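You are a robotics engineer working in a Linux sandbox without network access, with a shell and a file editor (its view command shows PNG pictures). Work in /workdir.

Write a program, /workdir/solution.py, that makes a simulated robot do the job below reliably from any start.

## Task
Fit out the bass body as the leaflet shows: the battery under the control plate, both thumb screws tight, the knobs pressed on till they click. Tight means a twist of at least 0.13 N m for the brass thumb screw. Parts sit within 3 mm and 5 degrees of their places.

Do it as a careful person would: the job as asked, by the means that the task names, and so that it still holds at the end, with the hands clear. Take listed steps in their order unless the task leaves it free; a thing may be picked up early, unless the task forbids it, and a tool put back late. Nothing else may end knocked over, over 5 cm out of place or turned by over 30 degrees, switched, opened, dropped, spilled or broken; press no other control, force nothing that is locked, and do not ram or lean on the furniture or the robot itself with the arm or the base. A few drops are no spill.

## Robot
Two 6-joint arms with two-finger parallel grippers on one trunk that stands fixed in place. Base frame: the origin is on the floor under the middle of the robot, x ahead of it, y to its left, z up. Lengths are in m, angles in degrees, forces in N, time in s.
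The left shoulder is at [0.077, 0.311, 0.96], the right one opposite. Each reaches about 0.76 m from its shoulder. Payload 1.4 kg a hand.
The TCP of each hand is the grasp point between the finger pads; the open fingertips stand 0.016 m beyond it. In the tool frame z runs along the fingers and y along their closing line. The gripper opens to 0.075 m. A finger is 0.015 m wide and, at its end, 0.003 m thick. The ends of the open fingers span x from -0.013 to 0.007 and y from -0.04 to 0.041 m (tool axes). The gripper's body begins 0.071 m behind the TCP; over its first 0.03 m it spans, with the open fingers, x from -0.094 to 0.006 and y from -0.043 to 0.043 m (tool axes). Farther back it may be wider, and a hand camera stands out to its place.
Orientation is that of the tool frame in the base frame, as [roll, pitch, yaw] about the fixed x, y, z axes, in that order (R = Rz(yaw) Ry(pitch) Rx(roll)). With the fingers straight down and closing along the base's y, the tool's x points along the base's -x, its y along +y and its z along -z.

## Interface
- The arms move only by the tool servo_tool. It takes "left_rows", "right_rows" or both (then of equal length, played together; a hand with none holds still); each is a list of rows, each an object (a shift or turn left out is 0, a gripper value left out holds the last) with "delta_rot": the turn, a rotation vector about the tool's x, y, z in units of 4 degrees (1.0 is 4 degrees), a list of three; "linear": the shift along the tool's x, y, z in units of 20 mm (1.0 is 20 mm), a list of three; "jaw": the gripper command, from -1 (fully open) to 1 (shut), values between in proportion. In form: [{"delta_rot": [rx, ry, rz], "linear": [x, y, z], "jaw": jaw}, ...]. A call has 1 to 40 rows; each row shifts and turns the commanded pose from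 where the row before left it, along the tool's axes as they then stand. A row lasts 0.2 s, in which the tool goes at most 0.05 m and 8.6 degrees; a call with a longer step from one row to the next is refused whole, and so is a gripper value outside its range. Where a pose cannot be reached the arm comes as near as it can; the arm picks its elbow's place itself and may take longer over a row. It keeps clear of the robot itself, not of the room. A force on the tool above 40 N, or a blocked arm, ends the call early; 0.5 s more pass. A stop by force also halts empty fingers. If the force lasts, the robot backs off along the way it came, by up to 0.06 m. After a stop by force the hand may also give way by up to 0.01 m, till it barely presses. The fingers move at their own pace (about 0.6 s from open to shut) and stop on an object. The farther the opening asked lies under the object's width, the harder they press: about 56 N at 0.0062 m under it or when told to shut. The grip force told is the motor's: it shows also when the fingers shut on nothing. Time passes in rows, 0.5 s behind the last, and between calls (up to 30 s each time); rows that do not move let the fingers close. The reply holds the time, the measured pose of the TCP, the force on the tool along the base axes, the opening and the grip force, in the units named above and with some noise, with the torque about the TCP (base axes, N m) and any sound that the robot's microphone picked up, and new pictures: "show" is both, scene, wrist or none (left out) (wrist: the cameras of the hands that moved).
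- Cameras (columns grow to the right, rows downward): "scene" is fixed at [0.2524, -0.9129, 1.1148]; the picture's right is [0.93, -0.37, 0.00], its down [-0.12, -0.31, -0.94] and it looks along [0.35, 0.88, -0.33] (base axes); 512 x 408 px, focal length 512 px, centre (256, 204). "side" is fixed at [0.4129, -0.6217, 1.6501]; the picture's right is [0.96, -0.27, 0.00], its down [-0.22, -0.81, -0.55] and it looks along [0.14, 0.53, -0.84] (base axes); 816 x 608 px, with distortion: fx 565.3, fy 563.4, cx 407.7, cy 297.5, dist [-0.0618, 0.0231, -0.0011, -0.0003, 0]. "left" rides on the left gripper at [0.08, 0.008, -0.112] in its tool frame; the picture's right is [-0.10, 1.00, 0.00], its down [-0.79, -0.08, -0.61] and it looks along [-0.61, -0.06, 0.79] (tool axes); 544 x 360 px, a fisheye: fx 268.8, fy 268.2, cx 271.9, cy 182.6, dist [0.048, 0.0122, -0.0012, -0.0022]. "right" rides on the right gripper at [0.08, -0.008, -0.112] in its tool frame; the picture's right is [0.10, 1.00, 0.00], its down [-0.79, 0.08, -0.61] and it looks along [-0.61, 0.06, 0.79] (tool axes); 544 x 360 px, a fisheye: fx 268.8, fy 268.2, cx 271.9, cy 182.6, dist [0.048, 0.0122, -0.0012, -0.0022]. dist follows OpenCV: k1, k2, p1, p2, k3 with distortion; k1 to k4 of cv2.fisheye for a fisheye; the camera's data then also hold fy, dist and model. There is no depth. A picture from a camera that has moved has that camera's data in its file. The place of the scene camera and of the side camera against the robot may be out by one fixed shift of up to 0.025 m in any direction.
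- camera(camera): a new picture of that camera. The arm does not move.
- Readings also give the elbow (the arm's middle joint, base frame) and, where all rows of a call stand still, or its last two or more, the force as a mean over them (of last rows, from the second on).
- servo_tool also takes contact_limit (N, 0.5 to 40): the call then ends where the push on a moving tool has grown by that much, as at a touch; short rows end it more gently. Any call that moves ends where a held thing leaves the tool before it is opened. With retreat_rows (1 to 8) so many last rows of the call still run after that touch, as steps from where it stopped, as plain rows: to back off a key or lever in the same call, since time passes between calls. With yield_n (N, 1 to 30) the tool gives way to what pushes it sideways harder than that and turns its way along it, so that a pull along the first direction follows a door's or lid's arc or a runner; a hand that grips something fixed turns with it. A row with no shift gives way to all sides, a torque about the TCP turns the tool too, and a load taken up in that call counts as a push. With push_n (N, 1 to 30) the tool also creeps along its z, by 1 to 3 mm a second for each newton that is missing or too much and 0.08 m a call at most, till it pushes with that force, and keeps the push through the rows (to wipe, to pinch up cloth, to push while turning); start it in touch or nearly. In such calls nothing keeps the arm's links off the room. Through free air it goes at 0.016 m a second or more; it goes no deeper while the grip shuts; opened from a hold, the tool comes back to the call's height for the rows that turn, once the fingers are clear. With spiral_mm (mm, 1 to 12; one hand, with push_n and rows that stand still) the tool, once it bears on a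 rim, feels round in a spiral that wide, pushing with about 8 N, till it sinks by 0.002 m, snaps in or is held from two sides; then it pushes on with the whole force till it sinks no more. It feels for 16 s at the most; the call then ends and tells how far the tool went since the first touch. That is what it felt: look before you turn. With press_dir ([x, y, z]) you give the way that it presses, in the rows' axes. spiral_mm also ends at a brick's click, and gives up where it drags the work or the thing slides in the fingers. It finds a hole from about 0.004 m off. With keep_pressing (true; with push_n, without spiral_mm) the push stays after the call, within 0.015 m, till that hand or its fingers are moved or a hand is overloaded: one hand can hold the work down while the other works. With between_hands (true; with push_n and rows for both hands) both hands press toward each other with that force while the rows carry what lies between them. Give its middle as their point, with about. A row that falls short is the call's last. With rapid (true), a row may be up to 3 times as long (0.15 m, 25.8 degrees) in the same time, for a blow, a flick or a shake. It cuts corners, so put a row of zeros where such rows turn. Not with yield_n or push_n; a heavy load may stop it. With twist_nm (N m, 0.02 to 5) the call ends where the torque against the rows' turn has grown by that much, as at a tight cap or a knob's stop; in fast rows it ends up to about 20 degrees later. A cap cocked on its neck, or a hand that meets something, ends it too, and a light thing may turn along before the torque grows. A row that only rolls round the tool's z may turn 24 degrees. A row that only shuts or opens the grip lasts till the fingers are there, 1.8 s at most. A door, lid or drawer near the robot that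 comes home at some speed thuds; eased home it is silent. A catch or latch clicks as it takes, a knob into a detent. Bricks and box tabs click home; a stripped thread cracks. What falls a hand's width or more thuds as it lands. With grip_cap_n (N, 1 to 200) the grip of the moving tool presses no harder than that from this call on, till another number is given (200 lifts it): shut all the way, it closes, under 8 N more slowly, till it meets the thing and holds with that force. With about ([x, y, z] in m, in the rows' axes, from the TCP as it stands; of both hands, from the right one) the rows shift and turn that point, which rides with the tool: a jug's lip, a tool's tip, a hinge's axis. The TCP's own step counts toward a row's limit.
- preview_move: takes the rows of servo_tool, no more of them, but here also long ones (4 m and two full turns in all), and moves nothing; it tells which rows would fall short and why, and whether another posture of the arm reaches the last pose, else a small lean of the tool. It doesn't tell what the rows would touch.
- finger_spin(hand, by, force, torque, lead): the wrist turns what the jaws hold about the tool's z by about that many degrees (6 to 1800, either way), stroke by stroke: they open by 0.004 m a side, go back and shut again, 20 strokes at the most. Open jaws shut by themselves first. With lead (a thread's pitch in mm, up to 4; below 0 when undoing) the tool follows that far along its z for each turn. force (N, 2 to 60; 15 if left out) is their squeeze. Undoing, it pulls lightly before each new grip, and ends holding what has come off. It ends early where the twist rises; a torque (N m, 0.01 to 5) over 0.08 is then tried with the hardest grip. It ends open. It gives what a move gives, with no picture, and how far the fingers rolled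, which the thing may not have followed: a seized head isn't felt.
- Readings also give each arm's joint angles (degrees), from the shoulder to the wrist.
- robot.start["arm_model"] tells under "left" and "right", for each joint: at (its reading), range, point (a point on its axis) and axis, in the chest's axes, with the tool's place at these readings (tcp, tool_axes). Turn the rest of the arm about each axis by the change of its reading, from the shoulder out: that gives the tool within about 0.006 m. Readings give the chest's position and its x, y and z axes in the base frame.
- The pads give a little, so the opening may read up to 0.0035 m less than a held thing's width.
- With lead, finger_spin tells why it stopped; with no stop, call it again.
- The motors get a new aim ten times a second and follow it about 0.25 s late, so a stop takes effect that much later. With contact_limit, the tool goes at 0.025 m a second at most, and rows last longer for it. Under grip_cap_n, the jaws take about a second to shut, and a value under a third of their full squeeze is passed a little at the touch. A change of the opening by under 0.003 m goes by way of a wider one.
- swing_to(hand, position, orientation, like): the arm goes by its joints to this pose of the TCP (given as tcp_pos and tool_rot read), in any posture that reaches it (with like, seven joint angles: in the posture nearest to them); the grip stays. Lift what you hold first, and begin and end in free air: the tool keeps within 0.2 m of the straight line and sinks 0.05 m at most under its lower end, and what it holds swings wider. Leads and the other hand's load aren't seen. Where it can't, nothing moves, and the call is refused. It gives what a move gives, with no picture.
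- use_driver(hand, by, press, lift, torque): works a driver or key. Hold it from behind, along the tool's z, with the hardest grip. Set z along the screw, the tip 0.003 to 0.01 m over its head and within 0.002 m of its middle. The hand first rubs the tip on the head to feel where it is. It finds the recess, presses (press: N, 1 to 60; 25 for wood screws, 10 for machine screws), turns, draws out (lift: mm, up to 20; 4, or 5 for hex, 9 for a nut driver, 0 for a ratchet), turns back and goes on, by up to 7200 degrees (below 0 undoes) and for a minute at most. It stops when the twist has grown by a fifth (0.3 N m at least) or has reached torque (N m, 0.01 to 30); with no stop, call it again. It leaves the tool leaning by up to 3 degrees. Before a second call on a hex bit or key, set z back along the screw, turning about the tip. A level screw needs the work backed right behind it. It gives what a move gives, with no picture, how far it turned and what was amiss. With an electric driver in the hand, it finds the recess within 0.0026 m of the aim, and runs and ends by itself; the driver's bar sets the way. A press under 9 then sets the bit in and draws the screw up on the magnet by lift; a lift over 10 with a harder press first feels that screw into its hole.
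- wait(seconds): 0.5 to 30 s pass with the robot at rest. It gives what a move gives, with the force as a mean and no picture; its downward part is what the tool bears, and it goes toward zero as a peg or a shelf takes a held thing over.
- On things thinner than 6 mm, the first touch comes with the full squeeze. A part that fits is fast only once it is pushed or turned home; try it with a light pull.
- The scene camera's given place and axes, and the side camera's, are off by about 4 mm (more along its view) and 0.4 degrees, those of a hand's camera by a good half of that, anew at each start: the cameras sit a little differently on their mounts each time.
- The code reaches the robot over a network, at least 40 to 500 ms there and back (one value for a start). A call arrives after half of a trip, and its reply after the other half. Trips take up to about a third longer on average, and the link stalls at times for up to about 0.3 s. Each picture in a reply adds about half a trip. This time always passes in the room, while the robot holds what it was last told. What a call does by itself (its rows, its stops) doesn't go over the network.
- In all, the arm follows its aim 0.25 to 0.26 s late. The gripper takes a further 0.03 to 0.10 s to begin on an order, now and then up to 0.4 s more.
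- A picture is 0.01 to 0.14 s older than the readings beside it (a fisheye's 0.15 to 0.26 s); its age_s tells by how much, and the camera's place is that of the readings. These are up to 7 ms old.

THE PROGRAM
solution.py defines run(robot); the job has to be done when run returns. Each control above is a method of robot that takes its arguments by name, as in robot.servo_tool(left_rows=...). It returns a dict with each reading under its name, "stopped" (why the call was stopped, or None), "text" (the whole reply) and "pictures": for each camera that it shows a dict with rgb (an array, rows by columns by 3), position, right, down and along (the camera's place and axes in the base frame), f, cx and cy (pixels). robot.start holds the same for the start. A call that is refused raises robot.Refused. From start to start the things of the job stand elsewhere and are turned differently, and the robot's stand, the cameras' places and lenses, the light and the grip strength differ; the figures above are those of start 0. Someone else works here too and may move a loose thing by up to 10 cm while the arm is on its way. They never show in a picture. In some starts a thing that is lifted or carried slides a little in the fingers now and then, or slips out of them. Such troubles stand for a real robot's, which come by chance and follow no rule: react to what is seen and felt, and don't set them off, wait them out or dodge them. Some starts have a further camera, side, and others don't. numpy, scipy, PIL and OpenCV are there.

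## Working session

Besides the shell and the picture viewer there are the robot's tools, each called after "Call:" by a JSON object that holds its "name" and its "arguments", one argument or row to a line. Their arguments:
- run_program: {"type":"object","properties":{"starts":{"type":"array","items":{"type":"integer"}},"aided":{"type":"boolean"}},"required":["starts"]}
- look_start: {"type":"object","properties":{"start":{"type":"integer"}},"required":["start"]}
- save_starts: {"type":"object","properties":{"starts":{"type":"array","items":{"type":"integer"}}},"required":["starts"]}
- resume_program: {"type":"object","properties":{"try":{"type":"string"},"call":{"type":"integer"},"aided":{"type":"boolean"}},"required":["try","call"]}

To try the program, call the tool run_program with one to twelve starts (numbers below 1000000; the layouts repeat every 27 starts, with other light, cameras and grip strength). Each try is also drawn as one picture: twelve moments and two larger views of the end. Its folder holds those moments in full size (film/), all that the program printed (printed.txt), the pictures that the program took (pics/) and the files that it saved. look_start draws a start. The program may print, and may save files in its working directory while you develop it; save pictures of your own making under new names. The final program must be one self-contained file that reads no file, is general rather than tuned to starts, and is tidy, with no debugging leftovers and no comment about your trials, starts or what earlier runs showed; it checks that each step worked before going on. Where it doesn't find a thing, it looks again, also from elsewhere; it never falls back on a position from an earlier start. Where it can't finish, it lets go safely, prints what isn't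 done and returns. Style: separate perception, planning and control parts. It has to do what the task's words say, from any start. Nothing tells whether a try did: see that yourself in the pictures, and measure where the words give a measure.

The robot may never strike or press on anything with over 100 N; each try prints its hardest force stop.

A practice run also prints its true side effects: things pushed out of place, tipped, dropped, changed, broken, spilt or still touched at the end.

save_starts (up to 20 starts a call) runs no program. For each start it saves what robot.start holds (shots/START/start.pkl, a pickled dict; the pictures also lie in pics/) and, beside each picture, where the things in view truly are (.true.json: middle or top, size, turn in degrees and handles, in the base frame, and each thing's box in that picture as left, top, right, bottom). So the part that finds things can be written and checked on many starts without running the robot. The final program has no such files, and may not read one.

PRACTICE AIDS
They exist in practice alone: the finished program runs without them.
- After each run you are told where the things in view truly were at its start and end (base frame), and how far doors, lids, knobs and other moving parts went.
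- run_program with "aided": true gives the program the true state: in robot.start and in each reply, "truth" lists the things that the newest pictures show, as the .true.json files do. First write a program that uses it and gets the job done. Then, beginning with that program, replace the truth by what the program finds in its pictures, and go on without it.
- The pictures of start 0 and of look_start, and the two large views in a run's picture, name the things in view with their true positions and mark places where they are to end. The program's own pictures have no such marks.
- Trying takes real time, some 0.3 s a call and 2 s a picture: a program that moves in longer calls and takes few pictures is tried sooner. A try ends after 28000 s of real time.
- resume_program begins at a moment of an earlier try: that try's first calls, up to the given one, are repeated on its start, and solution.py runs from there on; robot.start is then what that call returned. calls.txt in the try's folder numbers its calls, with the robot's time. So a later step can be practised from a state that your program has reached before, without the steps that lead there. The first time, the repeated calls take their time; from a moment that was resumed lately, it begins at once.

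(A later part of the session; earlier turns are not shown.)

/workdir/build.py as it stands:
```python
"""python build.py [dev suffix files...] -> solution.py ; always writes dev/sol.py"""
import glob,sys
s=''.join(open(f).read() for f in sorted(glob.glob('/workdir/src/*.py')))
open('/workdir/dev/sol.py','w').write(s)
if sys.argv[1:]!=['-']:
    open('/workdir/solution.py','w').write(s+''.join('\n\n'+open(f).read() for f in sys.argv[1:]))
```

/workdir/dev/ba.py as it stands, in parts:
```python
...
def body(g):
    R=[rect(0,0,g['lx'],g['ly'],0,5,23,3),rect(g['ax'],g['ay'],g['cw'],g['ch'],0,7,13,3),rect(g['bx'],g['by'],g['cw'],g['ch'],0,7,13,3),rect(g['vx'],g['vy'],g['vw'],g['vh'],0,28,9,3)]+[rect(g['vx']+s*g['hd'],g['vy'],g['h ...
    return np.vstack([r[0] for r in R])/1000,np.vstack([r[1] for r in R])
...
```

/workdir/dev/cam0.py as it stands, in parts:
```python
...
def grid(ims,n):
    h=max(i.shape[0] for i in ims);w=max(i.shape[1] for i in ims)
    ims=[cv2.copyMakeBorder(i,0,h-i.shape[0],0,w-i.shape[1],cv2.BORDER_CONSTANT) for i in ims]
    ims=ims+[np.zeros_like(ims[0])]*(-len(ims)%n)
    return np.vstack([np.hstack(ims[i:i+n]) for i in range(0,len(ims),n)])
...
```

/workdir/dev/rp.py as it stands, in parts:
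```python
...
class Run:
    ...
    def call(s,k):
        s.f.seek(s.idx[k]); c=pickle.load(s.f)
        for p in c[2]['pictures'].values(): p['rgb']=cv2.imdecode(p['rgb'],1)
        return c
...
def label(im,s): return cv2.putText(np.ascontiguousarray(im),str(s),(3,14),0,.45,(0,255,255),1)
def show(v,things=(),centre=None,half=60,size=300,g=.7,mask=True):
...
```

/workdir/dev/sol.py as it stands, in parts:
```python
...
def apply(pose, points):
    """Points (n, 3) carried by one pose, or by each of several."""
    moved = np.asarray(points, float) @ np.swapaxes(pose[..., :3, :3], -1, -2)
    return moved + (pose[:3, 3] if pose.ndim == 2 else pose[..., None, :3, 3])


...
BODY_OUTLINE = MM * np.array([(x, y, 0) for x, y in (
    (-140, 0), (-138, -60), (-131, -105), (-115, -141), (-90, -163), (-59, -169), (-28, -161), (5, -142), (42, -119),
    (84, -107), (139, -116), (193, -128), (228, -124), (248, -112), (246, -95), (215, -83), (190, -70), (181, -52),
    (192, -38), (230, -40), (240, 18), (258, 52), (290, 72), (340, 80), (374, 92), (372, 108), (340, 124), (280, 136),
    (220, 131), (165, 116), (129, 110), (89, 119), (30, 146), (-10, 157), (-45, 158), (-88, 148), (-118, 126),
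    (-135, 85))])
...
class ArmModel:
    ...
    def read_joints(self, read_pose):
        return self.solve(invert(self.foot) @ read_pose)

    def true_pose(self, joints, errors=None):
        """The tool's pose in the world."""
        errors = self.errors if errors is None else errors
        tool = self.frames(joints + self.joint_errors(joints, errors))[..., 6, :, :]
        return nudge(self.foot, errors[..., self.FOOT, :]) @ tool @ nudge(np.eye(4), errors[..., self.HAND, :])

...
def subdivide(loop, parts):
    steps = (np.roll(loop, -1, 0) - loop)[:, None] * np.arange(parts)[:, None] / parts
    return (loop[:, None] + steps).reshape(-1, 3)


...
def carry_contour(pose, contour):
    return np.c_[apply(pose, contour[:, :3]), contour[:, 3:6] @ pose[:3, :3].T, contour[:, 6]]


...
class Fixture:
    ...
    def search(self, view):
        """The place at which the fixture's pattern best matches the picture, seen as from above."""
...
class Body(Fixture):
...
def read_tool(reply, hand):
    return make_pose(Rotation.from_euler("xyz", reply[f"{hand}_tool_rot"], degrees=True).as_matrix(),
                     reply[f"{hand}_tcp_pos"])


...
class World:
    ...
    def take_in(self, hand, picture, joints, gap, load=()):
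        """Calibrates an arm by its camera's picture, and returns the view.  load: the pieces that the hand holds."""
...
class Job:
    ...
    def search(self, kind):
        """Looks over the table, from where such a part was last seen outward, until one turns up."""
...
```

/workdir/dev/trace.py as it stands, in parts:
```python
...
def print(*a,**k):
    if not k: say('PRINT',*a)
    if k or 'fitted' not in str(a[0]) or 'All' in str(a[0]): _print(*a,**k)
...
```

```bash
cd /workdir && cat src/20_arm_model.py src/15_shapes.py; cat dev/rp.py
```

```text
# ======================================================================================================
# The arm's model
# ======================================================================================================

HANDS = ("left", "right")
FULL_GAP = 0.075
FINGERS_DOWN = make_pose(np.diag([-1.0, 1.0, -1.0]))


class ArmModel:
    """One arm's kinematics, with the errors that lie between its readings and the true place of its hand."""

    AXES = np.array([Z, Y, Y, Y, X, Z])
    LINKS = np.array([(20.03, 0, 0), (0, 0, 263.98), (0, 0, 252.2), (0, 0, 74.07), (0, 0, 0), (44, 0, 166.24)]) * MM
    LIMITS = np.array([(-148, 148), (-88, 118), (20, 161), (-74, 101.7), (-88, 88), (-118, 118)])
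    MASSES = np.array([0.0, 1.4, 1.0, 0.45, 0.4, 0.7])
    MASS_CENTRES = np.array([(0, 0, 0), (0, 0, 132), (0, 0, 126), (0, 0, 37), (0, 0, 35), (9, 0, 76)]) * MM

    # The errors, six to a row: the twists of the arm's foot and of the hand on the wrist; then for each
    # joint its offset, its give per N m, its play under gravity, and slack that changes as it moves.
    FOOT, HAND, OFFSET, GIVE, PLAY, SLACK = range(6)
    ERROR_MEAN = np.array([(0, 0, 0, 0, -0.014, 0), (0, 0, 0, 0, 0, 0), (0, 0.9, 0, 1.5, 0, 0),
                           (0, 0, 0, 0.3, 0.4, 0), (0, 0, 0, 0.12, 0.06, 0), (0, 0, 0, 0, 0, 0)])
    ERROR_SPREAD = np.array([(0.008, 0.005, 0.005, 0.009, 0.012, 0), (0.001, 0.001, 0.001, 0.004, 0.004, 0.004),
                             (0.6, 0.8, 0.8, 2.5, 2, 2), (0, 0.08, 0.1, 0.2, 0.2, 0.2),
                             (0, 0, 0, 0.08, 0.08, 0.08), (0.12, 0.04, 0.04, 0.06, 0.06, 0.08)])

    def __init__(self, hand):
        self.foot = shift(0.06, 0.3 if hand == "left" else -0.3, 0.96)
        self.errors = self.ERROR_MEAN.copy()

    def frames(self, joints):
        """From the foot: the pose of each link at its joint, and last that of the tool."""
        pose, frames = np.eye(4), []
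        for number, (axis, link) in enumerate(zip(self.AXES, self.LINKS)):
            frames.append(pose @ turn(axis, joints[..., number]))
            pose = frames[-1] @ shift(*link)
        return np.stack(frames + [pose], -3)

    def solve(self, tool, least_bend=0.0):
        """The joint angles for a tool pose from the foot.  It falls short rather than bend the elbow too little."""
        x, y, z, position = np.moveaxis(tool[..., :3, :], -1, 0)
        wrist = position - self.LINKS[5, 0] * x - self.LINKS[5, 2] * z
        outward = unit(wrist * (1, 1, 0))
        across = np.cross(Z, outward)
        pitch = np.pi - np.arctan2(dot(z, outward), -z[..., 2])
        upper, fore, hand = self.LINKS[1:4, 2]
        out = dot(wrist, outward) - self.LINKS[0, 0] - hand * np.sin(pitch)
        up = wrist[..., 2] - hand * np.cos(pitch)
        cosine = (out ** 2 + up ** 2 - upper ** 2 - fore ** 2) / (2 * upper * fore)
        elbow = np.arccos(np.clip(cosine, -1, np.cos(np.radians(least_bend))))
        shoulder = np.arctan2(out, up) - np.arctan2(fore * np.sin(elbow), upper + fore * np.cos(elbow))
        return np.degrees(np.stack([
            np.arctan2(wrist[..., 1], wrist[..., 0]), shoulder, elbow, pitch - shoulder - elbow,
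            -np.arcsin(np.clip(dot(z, across), -1, 1)), np.arctan2(dot(x, across), dot(y, across))], -1))

    def bearing(self, point):
        """The direction from the arm's foot to a point."""
        return np.degrees(np.arctan2(*(point - self.foot[:3, 3])[1::-1]))

    def span(self, points):
        """The level distance from the arm's foot to points."""
        return norm(points[..., :2] - self.foot[:2, 3])

    def margin(self, joints):
        """How many degrees the joint nearest to its end has left."""
        return np.minimum(joints - self.LIMITS[:, 0], self.LIMITS[:, 1] - joints).min(-1)

    def gravity_torques(self, joints):
        links = self.frames(joints)[..., :6, :3, :]
        axes, origins = (links[..., :3] @ self.AXES[..., None])[..., 0], links[..., 3]
        centres = origins + (links[..., :3] @ self.MASS_CENTRES[..., None])[..., 0]
        beyond = np.triu(np.ones((6, 6))) * self.MASSES
        return dot(axes, np.cross(beyond @ centres - beyond.sum(1)[:, None] * origins, -9.8 * Z))

    def joint_errors(self, joints, errors):
        offset, give, play, slack = np.moveaxis(errors[..., self.OFFSET:, :], -2, 0)
        load = self.gravity_torques(joints)
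        return offset + give * load + play * np.tanh(load / 0.05) + slack

    def read_pose(self, joints):
        """The tool's pose as the robot reckons it."""
        return self.foot @ self.frames(joints)[..., 6, :, :]

    def read_joints(self, read_pose):
        return self.solve(invert(self.foot) @ read_pose)

    def true_pose(self, joints, errors=None):
        """The tool's pose in the world."""
        errors = self.errors if errors is None else errors
        tool = self.frames(joints + self.joint_errors(joints, errors))[..., 6, :, :]
        return nudge(self.foot, errors[..., self.FOOT, :]) @ tool @ nudge(np.eye(4), errors[..., self.HAND, :])

    def rough_joints(self, true_pose, least_bend=0.0):
        """The joint readings for a pose of the tool in the world, without what gravity and slack do."""
        foot, hand = nudge(self.foot, self.errors[self.FOOT]), nudge(np.eye(4), self.errors[self.HAND])
        return self.solve(invert(foot) @ true_pose @ invert(hand), least_bend) - self.errors[self.OFFSET]

    def joints_for(self, true_pose):
        """The joint readings at which the tool has this pose in the world, as far as the joints go."""
        rough = self.rough_joints(true_pose, self.LIMITS[2, 0] + self.errors[self.OFFSET, 2] + 0.5)
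        return np.clip(rough + self.errors[self.OFFSET] - self.joint_errors(rough, self.errors), *self.LIMITS.T)


# ======================================================================================================
# The shapes of the things (the figures given to the makers of shapes are in millimetres)
# ======================================================================================================

TABLE, BODY_TOP = 0.720, 0.762


def oblong(length, width, z=0.0, x=0.0, y=0.0, radius=0.0):
    """A level rectangle with rounded corners, counterclockwise."""
    arc = np.radians(np.linspace(0, 90, 2 + int(min(radius, 6)))) if radius else np.zeros(1)
    return MM * np.array([(x + sx * (length / 2 - radius) + radius * np.cos(angle),
                           y + sy * (width / 2 - radius) + radius * np.sin(angle), z)
                          for corner, (sx, sy) in enumerate(((1, 1), (-1, 1), (-1, -1), (1, -1)))
                          for angle in arc + corner * np.pi / 2])


def circle(diameter, z=0.0, x=0.0, y=0.0):
    angles = np.radians(np.arange(0, 360, 15 if diameter > 8 else 30))
    return MM * (np.c_[np.cos(angles), np.sin(angles), 0 * angles] * diameter / 2 + (x, y, z))


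def block(length, width, low, high, x=0.0, y=0.0, radius=0.0):
    return np.vstack([oblong(length, width, z, x, y, radius) for z in (low, high)])


def cylinder(diameter, low, high, x=0.0, y=0.0):
    return np.vstack([circle(diameter, z, x, y) for z in (low, high)])


# The body's frame: on its top face in the middle of the long pocket, with x toward the neck.
BODY_OUTLINE = MM * np.array([(x, y, 0) for x, y in (
    (-140, 0), (-138, -60), (-131, -105), (-115, -141), (-90, -163), (-59, -169), (-28, -161), (5, -142), (42, -119),
    (84, -107), (139, -116), (193, -128), (228, -124), (248, -112), (246, -95), (215, -83), (190, -70), (181, -52),
    (192, -38), (230, -40), (240, 18), (258, 52), (290, 72), (340, 80), (374, 92), (372, 108), (340, 124), (280, 136),
    (220, 131), (165, 116), (129, 110), (89, 119), (30, 146), (-10, 157), (-45, 158), (-88, 148), (-118, 126),
    (-135, 85))])
CAVITY_X, CAVITY_Y, SCREW_SPAN, SHAFT_PITCH = -23.0, -83.85, 73.6, 37.7
POCKETS = [oblong(20.9, 94.65), oblong(28.85, 55.75, 0, 91.7, 21), oblong(28.85, 55.75, 0, 124.25, -20.95)]
CAVITY = oblong(114.85, 39.1, 0, CAVITY_X, CAVITY_Y)
NECK_POCKET = oblong(52, 62, 0, 198, -0.5)
BRIDGE = oblong(60, 91, 0, -75.7, 0)
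BODY_RELIEF = [CAVITY - 28 * MM * Z, BRIDGE + 7.2 * MM * Z, oblong(6, 91, 14, -103), circle(3, 8, 39.7, 84.4),
               circle(3, 8, 83.3, 84.4)] + [rim - 12 * MM * Z for rim in POCKETS + [NECK_POCKET]]
BODY_MIDDLE = MM * np.array([119, -5, 0])
PULL_POINT, PUSH_POINT = MM * np.array([(127, -10, -9), (184, -2, -9)])     # for sliding it toward its neck, and back
TRAY_BLOCKS = [oblong(27, 80, 17, -49), oblong(35, 8, 8, 113, -40), oblong(35, 8, 8, 113, 40)]

# From the table under the body's middle: the table's top, the part of it that holds no other goods, and the leaflet
# and the wall that stand behind it.
TABLE_TOP = oblong(650, 1200, 0, -15, radius=100)
WORK_AREA = MM * np.array([(x, side * y, 0) for side in (1, -1)
                           for x, y in ((230, 340), (90, 560), (-220, 560), (-295, 460))[::side]])
BACKDROP = [oblong(300, 400, 250, 425), oblong(300, 1600, 500, 550)]

# The robot's own slab, which carries the arms and overhangs the table: its top, and the corners of a box around it.
SLAB_TOP, SLAB_LOW, SLAB_HIGH = oblong(245, 900, 893, 42.5), np.array([-0.08, -0.45, 0.8]), np.array([0.173, 0.45, 0.895])

# A finger in the tool's frame, with y counted from its pad: the outer edge on the camera's side, the pad's
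# far edge and the tip, as the hand's camera sees them.
FINGER_LINES = [MM * np.array(line) for line in (
    [(7.5, 2.6, 10.3), (7.5, 6.5, -12.7), (7.5, 9.6, -20.7), (7.5, 22.2, -50.7), (7.5, 22.5, -62.7)],
    [(-10, 0, 9.4), (-22, 0, -6.7), (-36, 0, -28.9)],
    [(7.5, 0.5, 12.7), (7.5, 1.9, 12.7)])]
FINGER = MM * np.array([(7.5, 0, 13), (7.5, 2.5, 13), (5, 0, 16), (5, 2.5, 16), (-7, 0, 16), (-7, 2.5, 16),
                        (7.5, 22.5, -51), (7.5, 22.5, -71), (7.5, 0, -71), (-65, 0, -71), (-65, 22.5, -71)])
FINGER_RAIL = block(68, 86, -85, -66, x=-26)


def both_fingers(points, gap):
    return [(points + gap / 2 * Y) * (1, side, 1) for side in (1, -1)]
"replay helpers: Run(run,start).view(call) -> (W, view, record)"
from fing import *; import sys,os
cv2.setNumThreads(1)
NAME={'saddle':SADDLE,'cream':CREAM_PICKUP,'long':LONG_PICKUP,'rest':THUMB_REST,'battery':BATTERY,'plate':PLATE,'screw':SCREW,'knob':KNOB}
def mmdeg(t): return np.r_[t[:3]*1000,np.degrees(t[3:])]
def stream(f):
    f=open(f,'rb')
    while True:
        p=f.tell()
        try: yield p,pickle.load(f)
        except Exception: return
class Run:
    def __init__(s,run,n):
        s.d=f'/workdir/runs/{run}_start{n}/'; s.n=n
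        if not os.path.exists(s.d+'idx.pk'): pickle.dump([p for p,_ in stream(s.d+'log.pk')],open(s.d+'idx.pk','wb'))
        s.idx=pickle.load(open(s.d+'idx.pk','rb')); s.f=open(s.d+'log.pk','rb'); s.V={r['n']:r for _,r in stream(s.d+'views.pk')}; s.W=World(s.call(0)[2])
    def call(s,k):
        s.f.seek(s.idx[k]); c=pickle.load(s.f)
        for p in c[2]['pictures'].values(): p['rgb']=cv2.imdecode(p['rgb'],1)
        return c
    def view(s,k):
        while k not in s.V: k-=1
        r=dict(s.V[k]); W=s.W; h=r['hand']; rep=r['rep']=s.call(k)[2]; W.calibration.state[:]=r['state']; W.calibration.root=np.float64(r['root'])
        for f,x in zip(W.calibration.fixtures,r['found']): f.found=x
        W.parts=[Part(NAME[a],b,c,d) for a,b,c,d in r['parts']]; W.bare=np.unpackbits(r['bare']).reshape(W.MAP.shape)>0; W.mishaps=r['mishaps']; W.middle=np.r_[apply(W.body.pose,BODY_MIDDLE)[:2],TABLE]
        r['joints']=W.models[h].read_joints(read_tool(rep,h)); W.calibration.update=lambda *a:None
        v=W.take_in(h,rep['pictures'][h],r['joints'],rep[h+'_finger_gap']); del W.calibration.update
        return W,v,r
def label(im,s): return cv2.putText(np.ascontiguousarray(im),str(s),(3,14),0,.45,(0,255,255),1)
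def show(v,things=(),centre=None,half=60,size=300,g=.7,mask=True):
    im=255*(v.rgb/255)**g
    if mask: im=im*(.75+.25*v.clear[...,None])
    if centre is None: k=size/544; o=np.zeros(2); im=cv2.resize(np.uint8(im),None,fx=k,fy=k,interpolation=cv2.INTER_CUBIC)
    else:
        o=np.round(v.project(centre))-half; k=size/(2*half); im=cv2.resize(cv2.getRectSubPix(np.uint8(im),(2*half,2*half),tuple(o+half-.5)),(size,size),interpolation=cv2.INTER_CUBIC)
    for i,t in enumerate(things):
        P=t if isinstance(t,np.ndarray) else np.vstack(part_lines(t[0],t[1],v.eye))
        col=t[2] if not isinstance(t,np.ndarray) and len(t)>2 else (0,255,0)
        for u in (v.project(P[:,:3])-o+.5)*k-.5: cv2.circle(im,tuple(np.int32(u*16)),12,col,-1,cv2.LINE_AA,4)
    return im
if __name__=='__main__':   # rp.py RUN full|held start:call,call
    ims=[]
    for a in sys.argv[3:]:
        n,c=a.split(':'); R=Run(sys.argv[1],n)
        for k in map(int,c.split(',')):
            W,v,r=R.view(k); T=[(p.kind,p.pose) for p in W.parts]+[carry_contour(f.pose,f.contour(apply(invert(f.pose),v.eye))) for f in W.calibration.fixtures if f.found]
            if r['held']: T.append((NAME[r['held'][0]],r['tool']@r['held'][1],(255,0,255)))
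            ims.append(label(show(v,T,size=640)[:360] if sys.argv[2]=='full' else show(v,T,apply(r['tool'],(0,0,.02)),80,440),f'{n}:{r["n"]}'))
    wr('a',grid(ims,3 if sys.argv[2]=='full' else 4))
```

```bash
cd /workdir && diff src_017/70_job.py src/70_job.py; diff src_017/45_world.py src/45_world.py | head -40; N=900 W=200 ./tt 017 19 | head -12; N=900 W=200 ./tt 015 1 | head -12
```

```text
8,11c8,11
<     # For the left hand: the point looked at, the camera's distance, and the hand's roll and tilt.
<     SURVEY = [((0.45, 0.0), 0.33, 0, 0), ((0.42, 0.0), 0.25, -50, 0), ((0.5, 0.15), 0.25, 40, 20),
<               ((0.5, 0.3), 0.33, 0, -15), ((0.35, 0.3), 0.26, 60, -20), ((0.3, 0.2), 0.27, 0, -15),
<               ((0.72, 0.25), 0.27, 10, 25), ((0.6, 0.3), 0.25, -30, 25), ((0.4, 0.45), 0.28, -40, -15)]
---
>     # For the left hand: the point looked at, from the work area's middle; the camera's distance; its roll and tilt.
>     SURVEY = [((-0.08, 0.0), 0.33, 0, 0), ((-0.11, 0.0), 0.25, -50, 0), ((-0.03, 0.15), 0.25, 40, 20),
>               ((-0.03, 0.3), 0.3, 0, -15), ((-0.18, 0.3), 0.26, 60, -20), ((-0.23, 0.2), 0.27, 0, -15),
>               ((0.16, 0.25), 0.27, 10, 25), ((0.04, 0.3), 0.25, -30, 25), ((-0.13, 0.45), 0.28, -40, -15)]
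13c13
<     SETBACKS_ALLOWED = 9
---
>     SETBACKS_ALLOWED = 11       # for one seat
45c45,46
<                 self.scan(hand, np.add(point, offset) * (1, sign), distance, sign * roll, tilt, hand)
---
>                 place = self.world.middle[:2] + np.add(point, offset) * (1, sign)
>                 self.scan(hand, place, distance, sign * roll, tilt, hand)
137a139
>                 setbacks = 0
25c25,26
<         self.bare, self.middle = np.zeros(self.MAP.shape, bool), TABLE * Z
---
>         self.bare = np.zeros(self.MAP.shape, bool)      # where the ground has been seen to be bare
>         self.middle = np.array([0.53, 0.0, TABLE])      # of the work area; it is put under the body once that is seen
146c147,149
<         found = find_parts(kinds, views, level_at, region)
---
>         found, work_area = coloured_parts(kinds, views, level_at, region), self.work_area()
>         if PLATE in kinds:
>             found.append(best_part(plate_guesses(view, region & self.MAP.look_up(work_area, ground)), views))
149c152
<             part.score -= 0.2 * (not self.MAP.look_up(self.work_area(), part.pose[:3, 3]))
---
>             part.score -= 0.2 * (not self.MAP.look_up(work_area, part.pose[:3, 3])) + 0.1 * (part.kind is PLATE)
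183c186
<         """Corrects the pose of the plate, which has some play in its seat."""
---
>         """Corrects the pose of the plate, which has some play in its seat, unless the view only grazes it."""
185,186c188,190
<             freedoms = leeway(1.2, 0.01, 0.01, 0.5), leeway(4, 0.01, 0.01, 2)
<             plate.pose, _ = better_fit(PLATE, self.seat_pose(PLATE, 0), [view], *freedoms)
---
>             if unit(view.eye - plate.pose[:3, 3])[2] > 0.4:
>                 freedoms = leeway(1.2, 0.01, 0.01, 0.5), leeway(4, 0.01, 0.01, 2)
>                 plate.pose, _ = better_fit(PLATE, self.seat_pose(PLATE, 0), [view], *freedoms)
5 look r 10/172 | 
7 look r 43/164 | 
9 look r 13/189 | 
11 look r 26/189 | 
13 look r 10/173 | 
15 look r 145/148 | MOVED [386.3 -107.2 -5.4 0. 0. 0. 0. 0. 0. ]
17 look r 0/0 | 0/0 100/198 | 
19 look r 87/87 | 87/87 88/198 | 
21 look r 24/24 | 24/24 154/165 | MOVED [-2. -0.8 0.4 0. 0. 0. 447.2 -400.7 -0.5]
21 SURVEY right True [383.1 -109.7 -1.5] [447.2 -400.7 -0.3] screw(362,-455,735 y0 t0 s0.81) screw(427,-449,732 y59 t52 s0.80) battery(660,-432,728 y-13 t0 s0.84) knob(499,-477,734 y0 t0 s0.68) knob(4
24 look l 175/189 94/108 | 175/189 93/108 61/150 | MOVED [-6. 0.8 0.1 0. 0. 0. -5.4 1.1 0.2]
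26 look l 131/134 50/59 | 131/134 50/59 37/128 | 
5 look r 9/189
7 look r 40/162
9 look r 14/183
11 look r 25/189
13 look r 12/180
15 look r 27/175
17 look r 23/160
19 look r 41/189
21 look r 38/169
23 look r 6/189
25 look r 21/189
27 look r 6/180
```

```bash
cd /workdir && cat src/35_calibration.py
```

```text
# ======================================================================================================
# Perception: the body, the trays, and the calibration of the arms against them
# ======================================================================================================

class Grid:
    """Square cells over the work area; rows go along y and columns along x."""

    def __init__(self, cell, low=(0.0, -0.8), high=(1.0, 0.8)):
        self.cell, self.low = cell, np.array(low)
        self.xy = np.stack(np.meshgrid(*(np.arange(a, b, cell) for a, b in zip(low, high))), -1)
        self.shape = self.xy.shape[:2]

    def at_height(self, height):
        return np.dstack([self.xy, np.broadcast_to(height, self.shape)])

    def fill(self, image, loop, value):
        return cv2.fillPoly(image, [np.int32((loop[:, :2] - self.low) / self.cell * 8)], value, shift=3)

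    def mask(self, loops):
        image = np.zeros(self.shape, np.uint8)
        for loop in loops:
            self.fill(image, loop, 1)
        return image

    def look_up(self, image, points):
        cells = np.int32((points[..., :2] - self.low) / self.cell + 0.5)
        return image[np.clip(cells[..., 1], 0, self.shape[0] - 1), np.clip(cells[..., 0], 0, self.shape[1] - 1)]


def warmth(rgb):
    return (rgb[..., 0] - rgb[..., 2]) / (rgb[..., 0] + rgb[..., 2] + 15)


def trace_sides(rectangle, spacing, inset):
    """A contour along a rectangle's sides, short of its corners, with the warmer colour outside."""
    contour = trace(rectangle, spacing) + np.eye(7)[6]
    return contour[norm(contour[:, None, :3] - rectangle).min(1) > inset]


class Fixture:
    """A large thing that seldom moves.  Its place is x, y and yaw."""

    height, place, found, missing = TABLE, np.zeros(3), False, False
    PATTERN_GRID = Grid(0.004, (-0.26, -0.26), (0.261, 0.261))
    SEARCH_GRID = Grid(0.004, (-0.1, -0.8), (1.15, 0.8))

    @property
    def pose(self):
        return level_pose(*self.place[:2], self.height, self.place[2])

    def search(self, view):
        """The place at which the fixture's pattern best matches the picture, seen as from above."""
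        pixels = view.project(self.SEARCH_GRID.at_height(self.height))
        feature = self.feature(sample(view.rgb, pixels)) * sample(view.clear, pixels, cv2.INTER_NEAREST)
        matches = []
        for yaw in self.yaws:
            pattern = cv2.GaussianBlur(np.float32(self.pattern(turn(Z, yaw))), (0, 0), 1)
            _, score, _, corner = cv2.minMaxLoc(cv2.matchTemplate(np.float32(feature), pattern, cv2.TM_CCORR))
            matches.append((score, *(self.SEARCH_GRID.xy[corner[::-1]] - self.PATTERN_GRID.low), yaw))
        return max(matches)[1:]


class Body(Fixture):
    height, yaws = BODY_TOP, range(-180, 180, 4)
    RIMS = np.vstack([trace_sides(rim, 0.004, 0.003) for rim in POCKETS + [CAVITY]])

    def contour(self, eye):
        return self.RIMS

    def feature(self, rgb):
        return np.clip((warmth(rgb) - 0.35) * 8, -1, 1)

    def pattern(self, pose):
        whole = self.PATTERN_GRID.mask([apply(pose, BODY_OUTLINE)])
        holes = self.PATTERN_GRID.mask([apply(pose, rim) for rim in POCKETS + [CAVITY, BRIDGE]])
        return cv2.erode(whole, disc(8)) - 3.0 * holes - 0.7 * (cv2.dilate(whole, disc(4)) - cv2.erode(whole, disc(2)))


class Tray(Fixture):
    yaws = range(-90, 90, 3)
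    FELT, RIM = 0.005, 0.011

    def __init__(self, length, width, blocks=()):
        self.inside, self.outside, self.blocks = oblong(length - 7, width - 7), oblong(length + 7, width + 7), blocks
        self.relief = [self.outside + self.RIM * Z, self.inside + self.FELT * Z, *blocks]
        self.middle = trace_sides(oblong(length, width), 0.009, 0.012)

    def contour(self, eye):
        """The inner and outer edge of the moulded rim; which line of it shows depends on the side it is seen from."""
        points, tangents = self.middle[:, :3], self.middle[:, 3:6]
        outward = np.cross(tangents, Z)
        slope = (dot(eye - points, outward) / eye[2])[:, None]
        grazed = unit(outward - slope * Z)
        inner = np.where(slope > 0, 10.2 * Z - 1.14 * grazed, 5.4 * Z - 2.65 * grazed) - 1.96 * outward
        outer = np.where(slope > 0, 7.8 * Z + 1.19 * grazed, 10.2 * Z + 1.14 * grazed) + 1.96 * outward
        return np.c_[np.r_[points + MM * inner, points + MM * outer], np.r_[tangents, -tangents], np.ones(2 * len(points))]

    def feature(self, rgb):
        ridge = cv2.morphologyEx(rgb[..., 0] - rgb[..., 2], cv2.MORPH_TOPHAT, disc(3))
        return np.clip(ridge / (rgb[..., 0] + 25) * 8, 0, 1)

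    def pattern(self, pose):
        rim = self.PATTERN_GRID.mask([apply(pose, self.outside)]) - self.PATTERN_GRID.mask([apply(pose, self.inside)])
        return rim - cv2.GaussianBlur(np.float32(rim), (0, 0), 3)


class Calibration:
    """A Kalman filter over both arms' errors and the places of the fixtures."""

    def __init__(self, models, fixtures):
        self.models, self.fixtures = models, fixtures
        size = ArmModel.ERROR_MEAN.size
        self.state = np.r_[np.tile(ArmModel.ERROR_MEAN.ravel(), len(models)), np.zeros(3 * len(fixtures))]
        self.root = np.diag(np.r_[np.tile(ArmModel.ERROR_SPREAD.ravel(), len(models)), np.zeros(3 * len(fixtures))])
        self.span = {hand: slice(size * n, size * (n + 1)) for n, hand in enumerate(models)}
        self.span.update({fixture: slice(2 * size + 3 * n, 2 * size + 3 * n + 3) for n, fixture in enumerate(fixtures)})
        for hand, model in models.items():
            model.errors = self.state[self.span[hand]].reshape(-1, 6)
        for fixture in fixtures:
            fixture.place = self.state[self.span[fixture]]

    def loosen(self, owner, spread):
        noise = np.zeros((len(self.state), np.size(spread)))
        noise[self.span[owner]] = np.diag(np.ravel(spread))
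        self.root = np.linalg.qr(np.c_[self.root, noise].T, mode="r").T

    def note_travel(self, hand, degrees):
        """Forgets the slack of the joints that have moved."""
        keep = np.ones_like(ArmModel.ERROR_MEAN)
        keep[ArmModel.SLACK] = 0.9 * np.exp(-np.abs(degrees) / (1, 10, 10, 10, 10, 10))
        self.state[self.span[hand]] *= keep.ravel()
        self.root[self.span[hand]] *= keep.reshape(-1, 1)
        self.loosen(hand, np.sqrt(1 - keep ** 2) * ArmModel.ERROR_SPREAD + 0.01 * ArmModel.ERROR_SPREAD)

    def camera_rates(self, hand, joints, mount):
        """The camera's twist for a unit of each entry of the state."""
        model, rates = self.models[hand], np.zeros((6, len(self.state)))
        pose = model.true_pose(joints) @ mount
        varied = model.true_pose(joints, model.errors + 1e-5 * np.eye(model.errors.size).reshape(-1, 6, 6)) @ mount
        rates[:, self.span[hand]] = np.transpose([twist_between(pose, other) for other in varied]) / 1e-5
        return rates

    def anchor(self, fixture, view, camera_rates):
        """Puts a fixture where the picture shows it: unsure by as much as the camera's pose."""
        fixture.place[:] = fixture.search(view)
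        ray = fixture.pose[:3, 3] - view.eye
        moves = camera_rates[:3] + np.cross(camera_rates[3:].T, ray).T
        level = moves[:2] - np.outer(ray[:2] / ray[2], moves[2])
        carry = np.eye(len(self.state))
        carry[self.span[fixture]] = np.r_[level, np.degrees(camera_rates[5:])]
        self.root = carry @ self.root

    def update(self, view, hand, joints, mount, clear, newcomer=None):
        """Corrects the state and the view's pose by the fixtures' edges, which are looked for in the mask clear.

        A fixture whose edges are missing is tried nearby, and then searched for as a newcomer is.  A new place is
        taken only if the picture bears it out."""
        known = [fixture for fixture in self.fixtures if fixture.found]
        before = self.state.copy(), self.root, view.pose
        support = self.correct(view, hand, joints, mount, clear, known) if known else {}
        after = self.state.copy(), self.root, view.pose
        for fixture, on_edge in support.items():
            if len(on_edge) >= 25:
                fixture.missing = on_edge.mean() < 0.35
        missing = [fixture for fixture in known if fixture.missing]
        for anew, fixture in [*itertools.product((False, True), missing)] + [(True, newcomer)] * bool(newcomer):
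            self.state[:], self.root, view.pose = before
            old_place = fixture.place.copy()
            if anew:
                self.anchor(fixture, view, self.camera_rates(hand, joints, mount))
            self.loosen(fixture, (0.0055, 0.0055, 2.5))
            trial = self.correct(view, hand, joints, mount, clear, dict.fromkeys(known + [fixture]))
            needed = max(0.65 * len(trial[fixture]), 0.52 * len(fixture.contour(Z)) if anew else 20)
            gain = sum(map(np.sum, trial.values())) - sum(map(np.sum, support.values()))
            leap = fixture.found * norm((fixture.place - old_place)[:2])
            if trial[fixture].sum() > needed and gain > needed / 2 and leap < 0.2:
                fixture.found, fixture.missing = True, False
                return
        self.state[:], self.root, view.pose = after

    def correct(self, view, hand, joints, mount, clear, fixtures):
        """One step of the filter.  Returned is, for each fixture, whether each of its points in view is on an edge."""
        start, camera_rates, counts = self.state.copy(), self.camera_rates(hand, joints, mount), {}

        def settle(values):
            self.state[:] = start + self.root @ values
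            view.pose = self.models[hand].true_pose(joints) @ mount

        def observe(values, reach):
            settle(values)
            profiles, all_rates = [], []
            for fixture in fixtures:
                contour = carry_contour(fixture.pose, fixture.contour(apply(invert(fixture.pose), view.eye)))
                seen, strength, rates = view.edges(contour, reach, clear)
                rows = -twist_rates(contour[seen, :3], rates, view.eye) @ camera_rates
                own = twist_rates(contour[seen, :3], rates, fixture.pose[:3, 3])
                rows[:, self.span[fixture]] = own[:, (0, 1, 5)] * (1, 1, np.radians(1))
                counts[fixture] = len(rows)
                profiles.append(strength)
                all_rates.append(rows @ self.root)
            return np.vstack(profiles), np.vstack(all_rates)

        values, root, on_edge = align(observe, len(self.state))
        settle(values)
        self.root = self.root @ root
        return dict(zip(counts, np.split(on_edge, np.cumsum(list(counts.values())))))


def measure_mount(view, gap):
    """The camera's pose in the tool's frame, from the fingers in a picture whose view has the nominal one."""
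    contour = np.array([np.r_[a + share * (b - a), unit(b - a), 0] for line in FINGER_LINES
                        for side in both_fingers(line, gap) for a, b in zip(side, side[1:])
                        for share in (0.1, 0.3, 0.5, 0.7, 0.9)])
    nominal, spread = view.pose, np.array([0.0022, 0.0018, 0.0022, 0.003, 0.003, 0.003])

    def observe(values, reach):
        view.pose = nudge(nominal, values * spread)
        seen, strength, rates = view.edges(contour, reach, view.clear)
        return strength, -twist_rates(contour[seen, :3], rates, view.eye) * spread

    return nudge(nominal, align(observe, 6)[0] * spread)
```

```bash
cd /workdir && python build.py - >/dev/null; cd dev && cat > n.py <<'E'
from rp import *
ims=[]
for n,cs in ((1,(5,19,31,59)),(46,(5,19))):
    R=Run('018',n)
    for k in cs:
        r=R.V[k]; rep=R.call(k)[2]; W=World(R.call(0)[2]); h=r['hand']
        J=W.models[h].read_joints(read_tool(rep,h)); tool=W.models[h].true_pose(J)
        W.calibration.update=lambda *a:None
        v=W.take_in(h,rep['pictures'][h],J,rep[h+'_finger_gap'])
        W.body.place[:]=W.body.search(v)
        T=[t for t in rep['truth'] if 'body' in t['name']]
        print(n,k,W.body.place,[(t['centre'],t['yaw']) for t in T],J.round())
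        ims.append(label(show(v,[apply(W.body.pose,subdivide(BODY_OUTLINE,3)),carry_contour(W.body.pose,Body.RIMS)],size=544)[:360],f'{n}:{k}'))
wr('a',grid(ims,3))
E
python n.py
```

```text
1 5 [   0.52    0.08 -180.  ] [([0.509, -0.059, 0.749], -1.0)] [38. 40. 45. 83. -0.  1.]
1 19 [   0.41    0.04 -144.  ] [([0.509, -0.059, 0.749], -1.0)] [ -1.  11. 116.  71.  -0.   1.]
1 31 [   0.35    0.09 -100.  ] [([0.509, -0.059, 0.749], -1.0)] [ 18.   9. 106.  83.  -5.  14.]
1 59 [ 0.71  0.3  64.  ] [([0.509, -0.059, 0.749], -1.0)] [ -5. -11. 123.  68.   1.  -0.]
46 5 [  0.59  -0.1  100.  ] [([0.502, -0.114, 0.749], -1.0)] [38. 40. 45. 83. -0.  1.]
46 19 [   0.41   -0.02 -148.  ] [([0.502, -0.114, 0.749], -1.0)] [ -1.  11. 116.  72.  -0.   1.]
```

View /workdir/v/a.png

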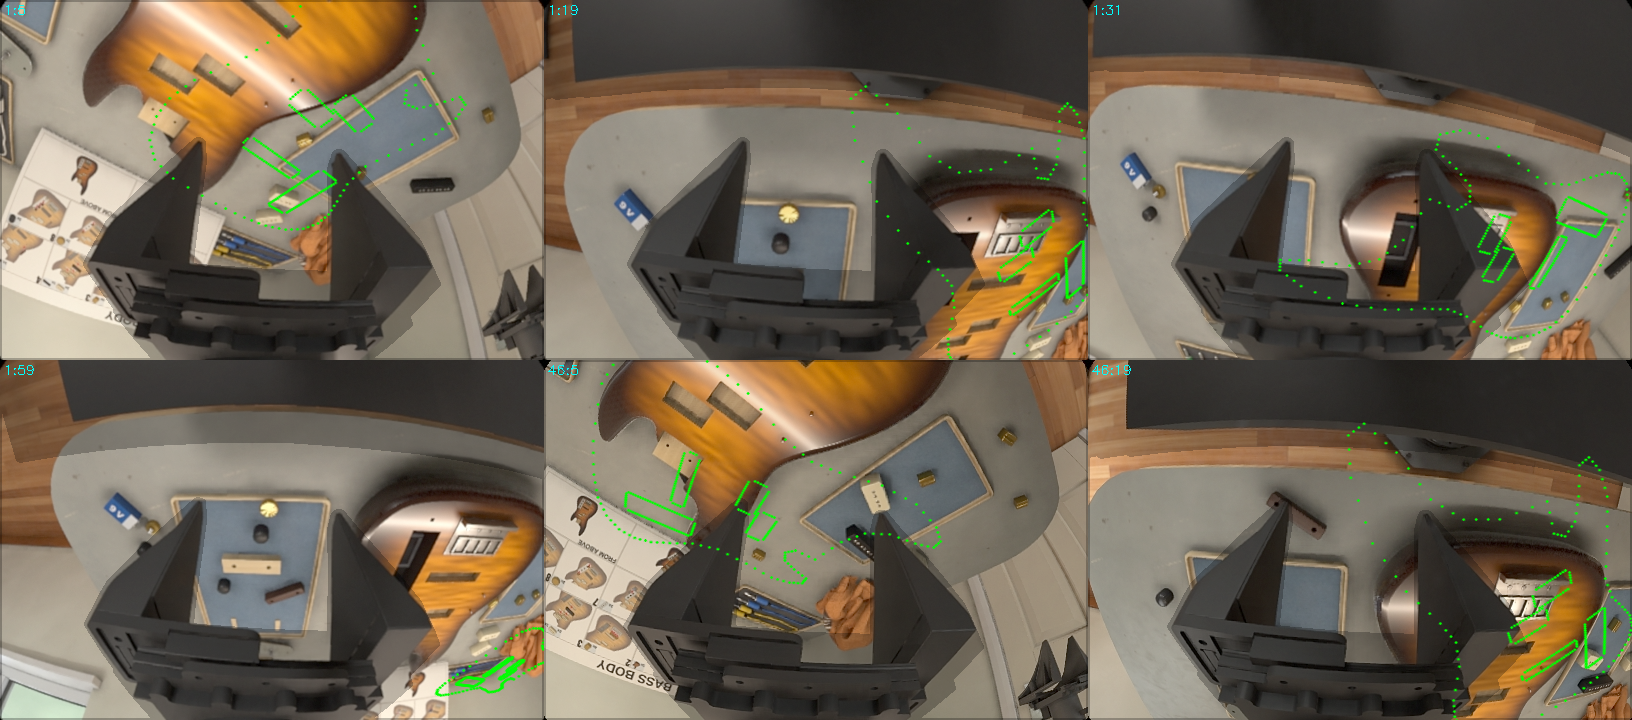

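```bash
cd /workdir && N=6000 W=330 ./tt 018 1 'SURVEY|inspect|found|PICK|PRINT [^a]|fit|gripped|PECK' | tail -n +2 | head -50
```

```text
103 SURVEY left True [375.2 -58. -1.6] [436.4 224. -0.7] saddle(476,253,732 y38 t0 s0.90) saddle(489,207,732 y10 t0 s0.87) saddle(493,128,727 y162 t0 s0.81) cream(618,203,731 y10 t0 s0.87) cream(695,230,731 y57 t0 s0.94) saddle(242,300,727 y86 t0 s0.95) long(392,397,732 y46 t0 s0.53)
118 == inspect battery(312,-515,728 y37 t0 s1.07)
123 fit battery 1.18/1.00 [-0. 0. 0.1 -0.1 -0.1 0.1] 1.24/1.00 [0.1 -0.2 -0.3 -2.6 -1.7 0.1] TRUE [2.1 -1.3 -1.8] yaw+0 tilt0 z0.728
123 found battery(313,-515,729 y37 t0 s1.07) TRUE [2.1 -1.3 -1.8] yaw+0 tilt0 z0.728
123 PICK battery r seat None w26 r0.33 t0 j6:95 m22 > r0.39 t0 j6:-3 m42 [0. 0. 7.] [336. -570. 728.5]
132 gripped 25.3 48.8
141 PICK battery r seat 0 w48 r0.39 t18 j6:87 m30 > r0.35 t18 j6:-63 m54 [0. 0. 9.] [366.5 -137.1 736.8]
150 gripped 46.8 49.3
158 PECK [0. 0.] -0.9 True
163 seatfit battery 1.13/0.45 [-0.6 0.3 0.2 -0. -0.2 0.4] 1.13/0.45 [-0.6 0. 0.5 -0.6 -0.7 -0.1] TRUE [0.7 -1.5 -1. ] yaw+0 tilt0 z0.736
163 PRINT battery: fitted
163 == inspect plate(638,-357,737 y73 t1 s0.58)
168 PRINT control plate: it isn't where it was seen
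170 == inspect plate(640,-356,737 y72 t1 s0.69)
175 PRINT control plate: it isn't where it was seen
177 == inspect plate(640,-356,737 y73 t1 s0.74)
182 PRINT control plate: it isn't where it was seen
200 SURVEY right True [390.1 -53.7 -0.8] [447.4 -347.6 -0.1] battery(365,-137,736 y0 t0 s1.07) screw(303,-322,732 y-149 t52 s0.80) knob(342,-333,734 y0 t0 s0.78) rest(459,-299,732 y120 t0 s0.96) plate(637,-355,737 y72 t1 s0.59) screw(341,-480,730 y0 t179 s0.88) knob(445,-391,734 y0 t0 s0.76) knob(380,-504,729 y0 t0 s0.79)
200 == inspect plate(637,-355,737 y72 t1 s0.59)
205 PRINT control plate: it isn't where it was seen
207 == inspect plate(639,-355,737 y73 t1 s0.70)
212 PRINT control plate: it isn't where it was seen
214 == inspect plate(639,-355,737 y73 t1 s0.69)
219 PRINT control plate: it isn't where it was seen
237 SURVEY right True [390. -53.8 -0.8] [447.2 -347.7 -0.1] battery(365,-137,736 y0 t0 s1.07) screw(298,-322,735 y0 t0 s0.85) knob(342,-333,734 y0 t0 s0.78) rest(459,-299,732 y120 t0 s0.96) plate(637,-356,738 y72 t1 s0.57) screw(341,-480,730 y0 t179 s0.89) knob(446,-391,734 y0 t0 s0.76) knob(380,-504,729 y0 t0 s0.79)
237 == inspect plate(637,-356,738 y72 t1 s0.57)
242 PRINT control plate: it isn't where it was seen
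244 == inspect plate(639,-355,737 y73 t1 s0.70)
249 PRINT control plate: it isn't where it was seen
251 == inspect plate(639,-355,737 y73 t1 s0.70)
256 PRINT control plate: it isn't where it was seen
274 SURVEY right True [389.9 -53.8 -0.8] [447.1 -347.7 -0.1] battery(365,-137,736 y0 t0 s1.07) screw(298,-323,734 y0 t0 s0.81) knob(342,-333,734 y0 t0 s0.78) rest(459,-299,732 y120 t0 s0.96) plate(637,-356,737 y72 t1 s0.60) screw(341,-481,729 y0 t179 s0.91) knob(445,-391,734 y0 t0 s0.76) knob(380,-504,729 y0 t0 s0.79)
274 == inspect plate(637,-356,737 y72 t1 s0.60)
279 PRINT control plate: it isn't where it was seen
281 == inspect plate(639,-355,737 y73 t1 s0.69)
286 PRINT control plate: it isn't where it was seen
286 == inspect screw(298,-323,734 y0 t0 s0.81)
291 fit screw 0.96/1.00 [0.2 0.1 -0. 0. -0.1 -0.1] 0.97/1.00 [0.1 0.3 0.2 -0.1 -4.2 -0.1] TRUE [1.1 -1.4 0. ] yaw+115 tilt0 z0.735
291 found screw(298,-323,734 y-1 t0 s0.79) TRUE [1.1 -1.4 0. ] yaw+115 tilt0 z0.735
291 == inspect screw(341,-481,729 y0 t179 s0.91)
296 fit screw 1.01/1.00 [-0. 0.1 0.1 -0. 0. 0.2] 1.02/1.00 [-0. 0. 0.1 -0.6 -0. 0.1] TRUE [1.2 -0.9 -0.4] yaw-52 tilt180 z0.730
296 found screw(341,-480,730 y2 t179 s0.81) TRUE [1.2 -0.9 -0.4] yaw-52 tilt180 z0.730
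296 == inspect screw(341,-480,730 y2 t179 s0.81)
301 fit screw 1.00/1.00 [-0.1 0.1 0.2 0. -0.1 0.1] 0.99/1.00 [-0.2 -0.1 0.2 1. -2.7 0.3] TRUE [1.9 -1.1 -1.1] yaw-53 tilt180 z0.730
301 found screw(341,-480,731 y3 t179 s0.86) TRUE [1.9 -1.1 -1.1] yaw-53 tilt180 z0.730
301 PICK screw r seat None w4 r0.33 t54 j6:-97 m20 > r0.38 t-36 j6:53 m25 [1.1 -1. -11. ] [342. -554. 733.8]
310 gripped 1.9 53.2
320 == inspect screw(342,-554,733 y149 t89 s0.86)
325 fit screw 0.94/1.00 [0. -0.1 0.1 -0.1 0.1 -0.2] 1.02/1.00 [1.9 -1.8 -2.7 -1.7 0.2 -0.1] TRUE [3.8 -2.9 -4.3] yaw+0 tilt90 z0.730
325 found screw(345,-555,734 y149 t90 s0.67) TRUE [3.8 -2.9 -4.3] yaw+0 tilt90 z0.730
```

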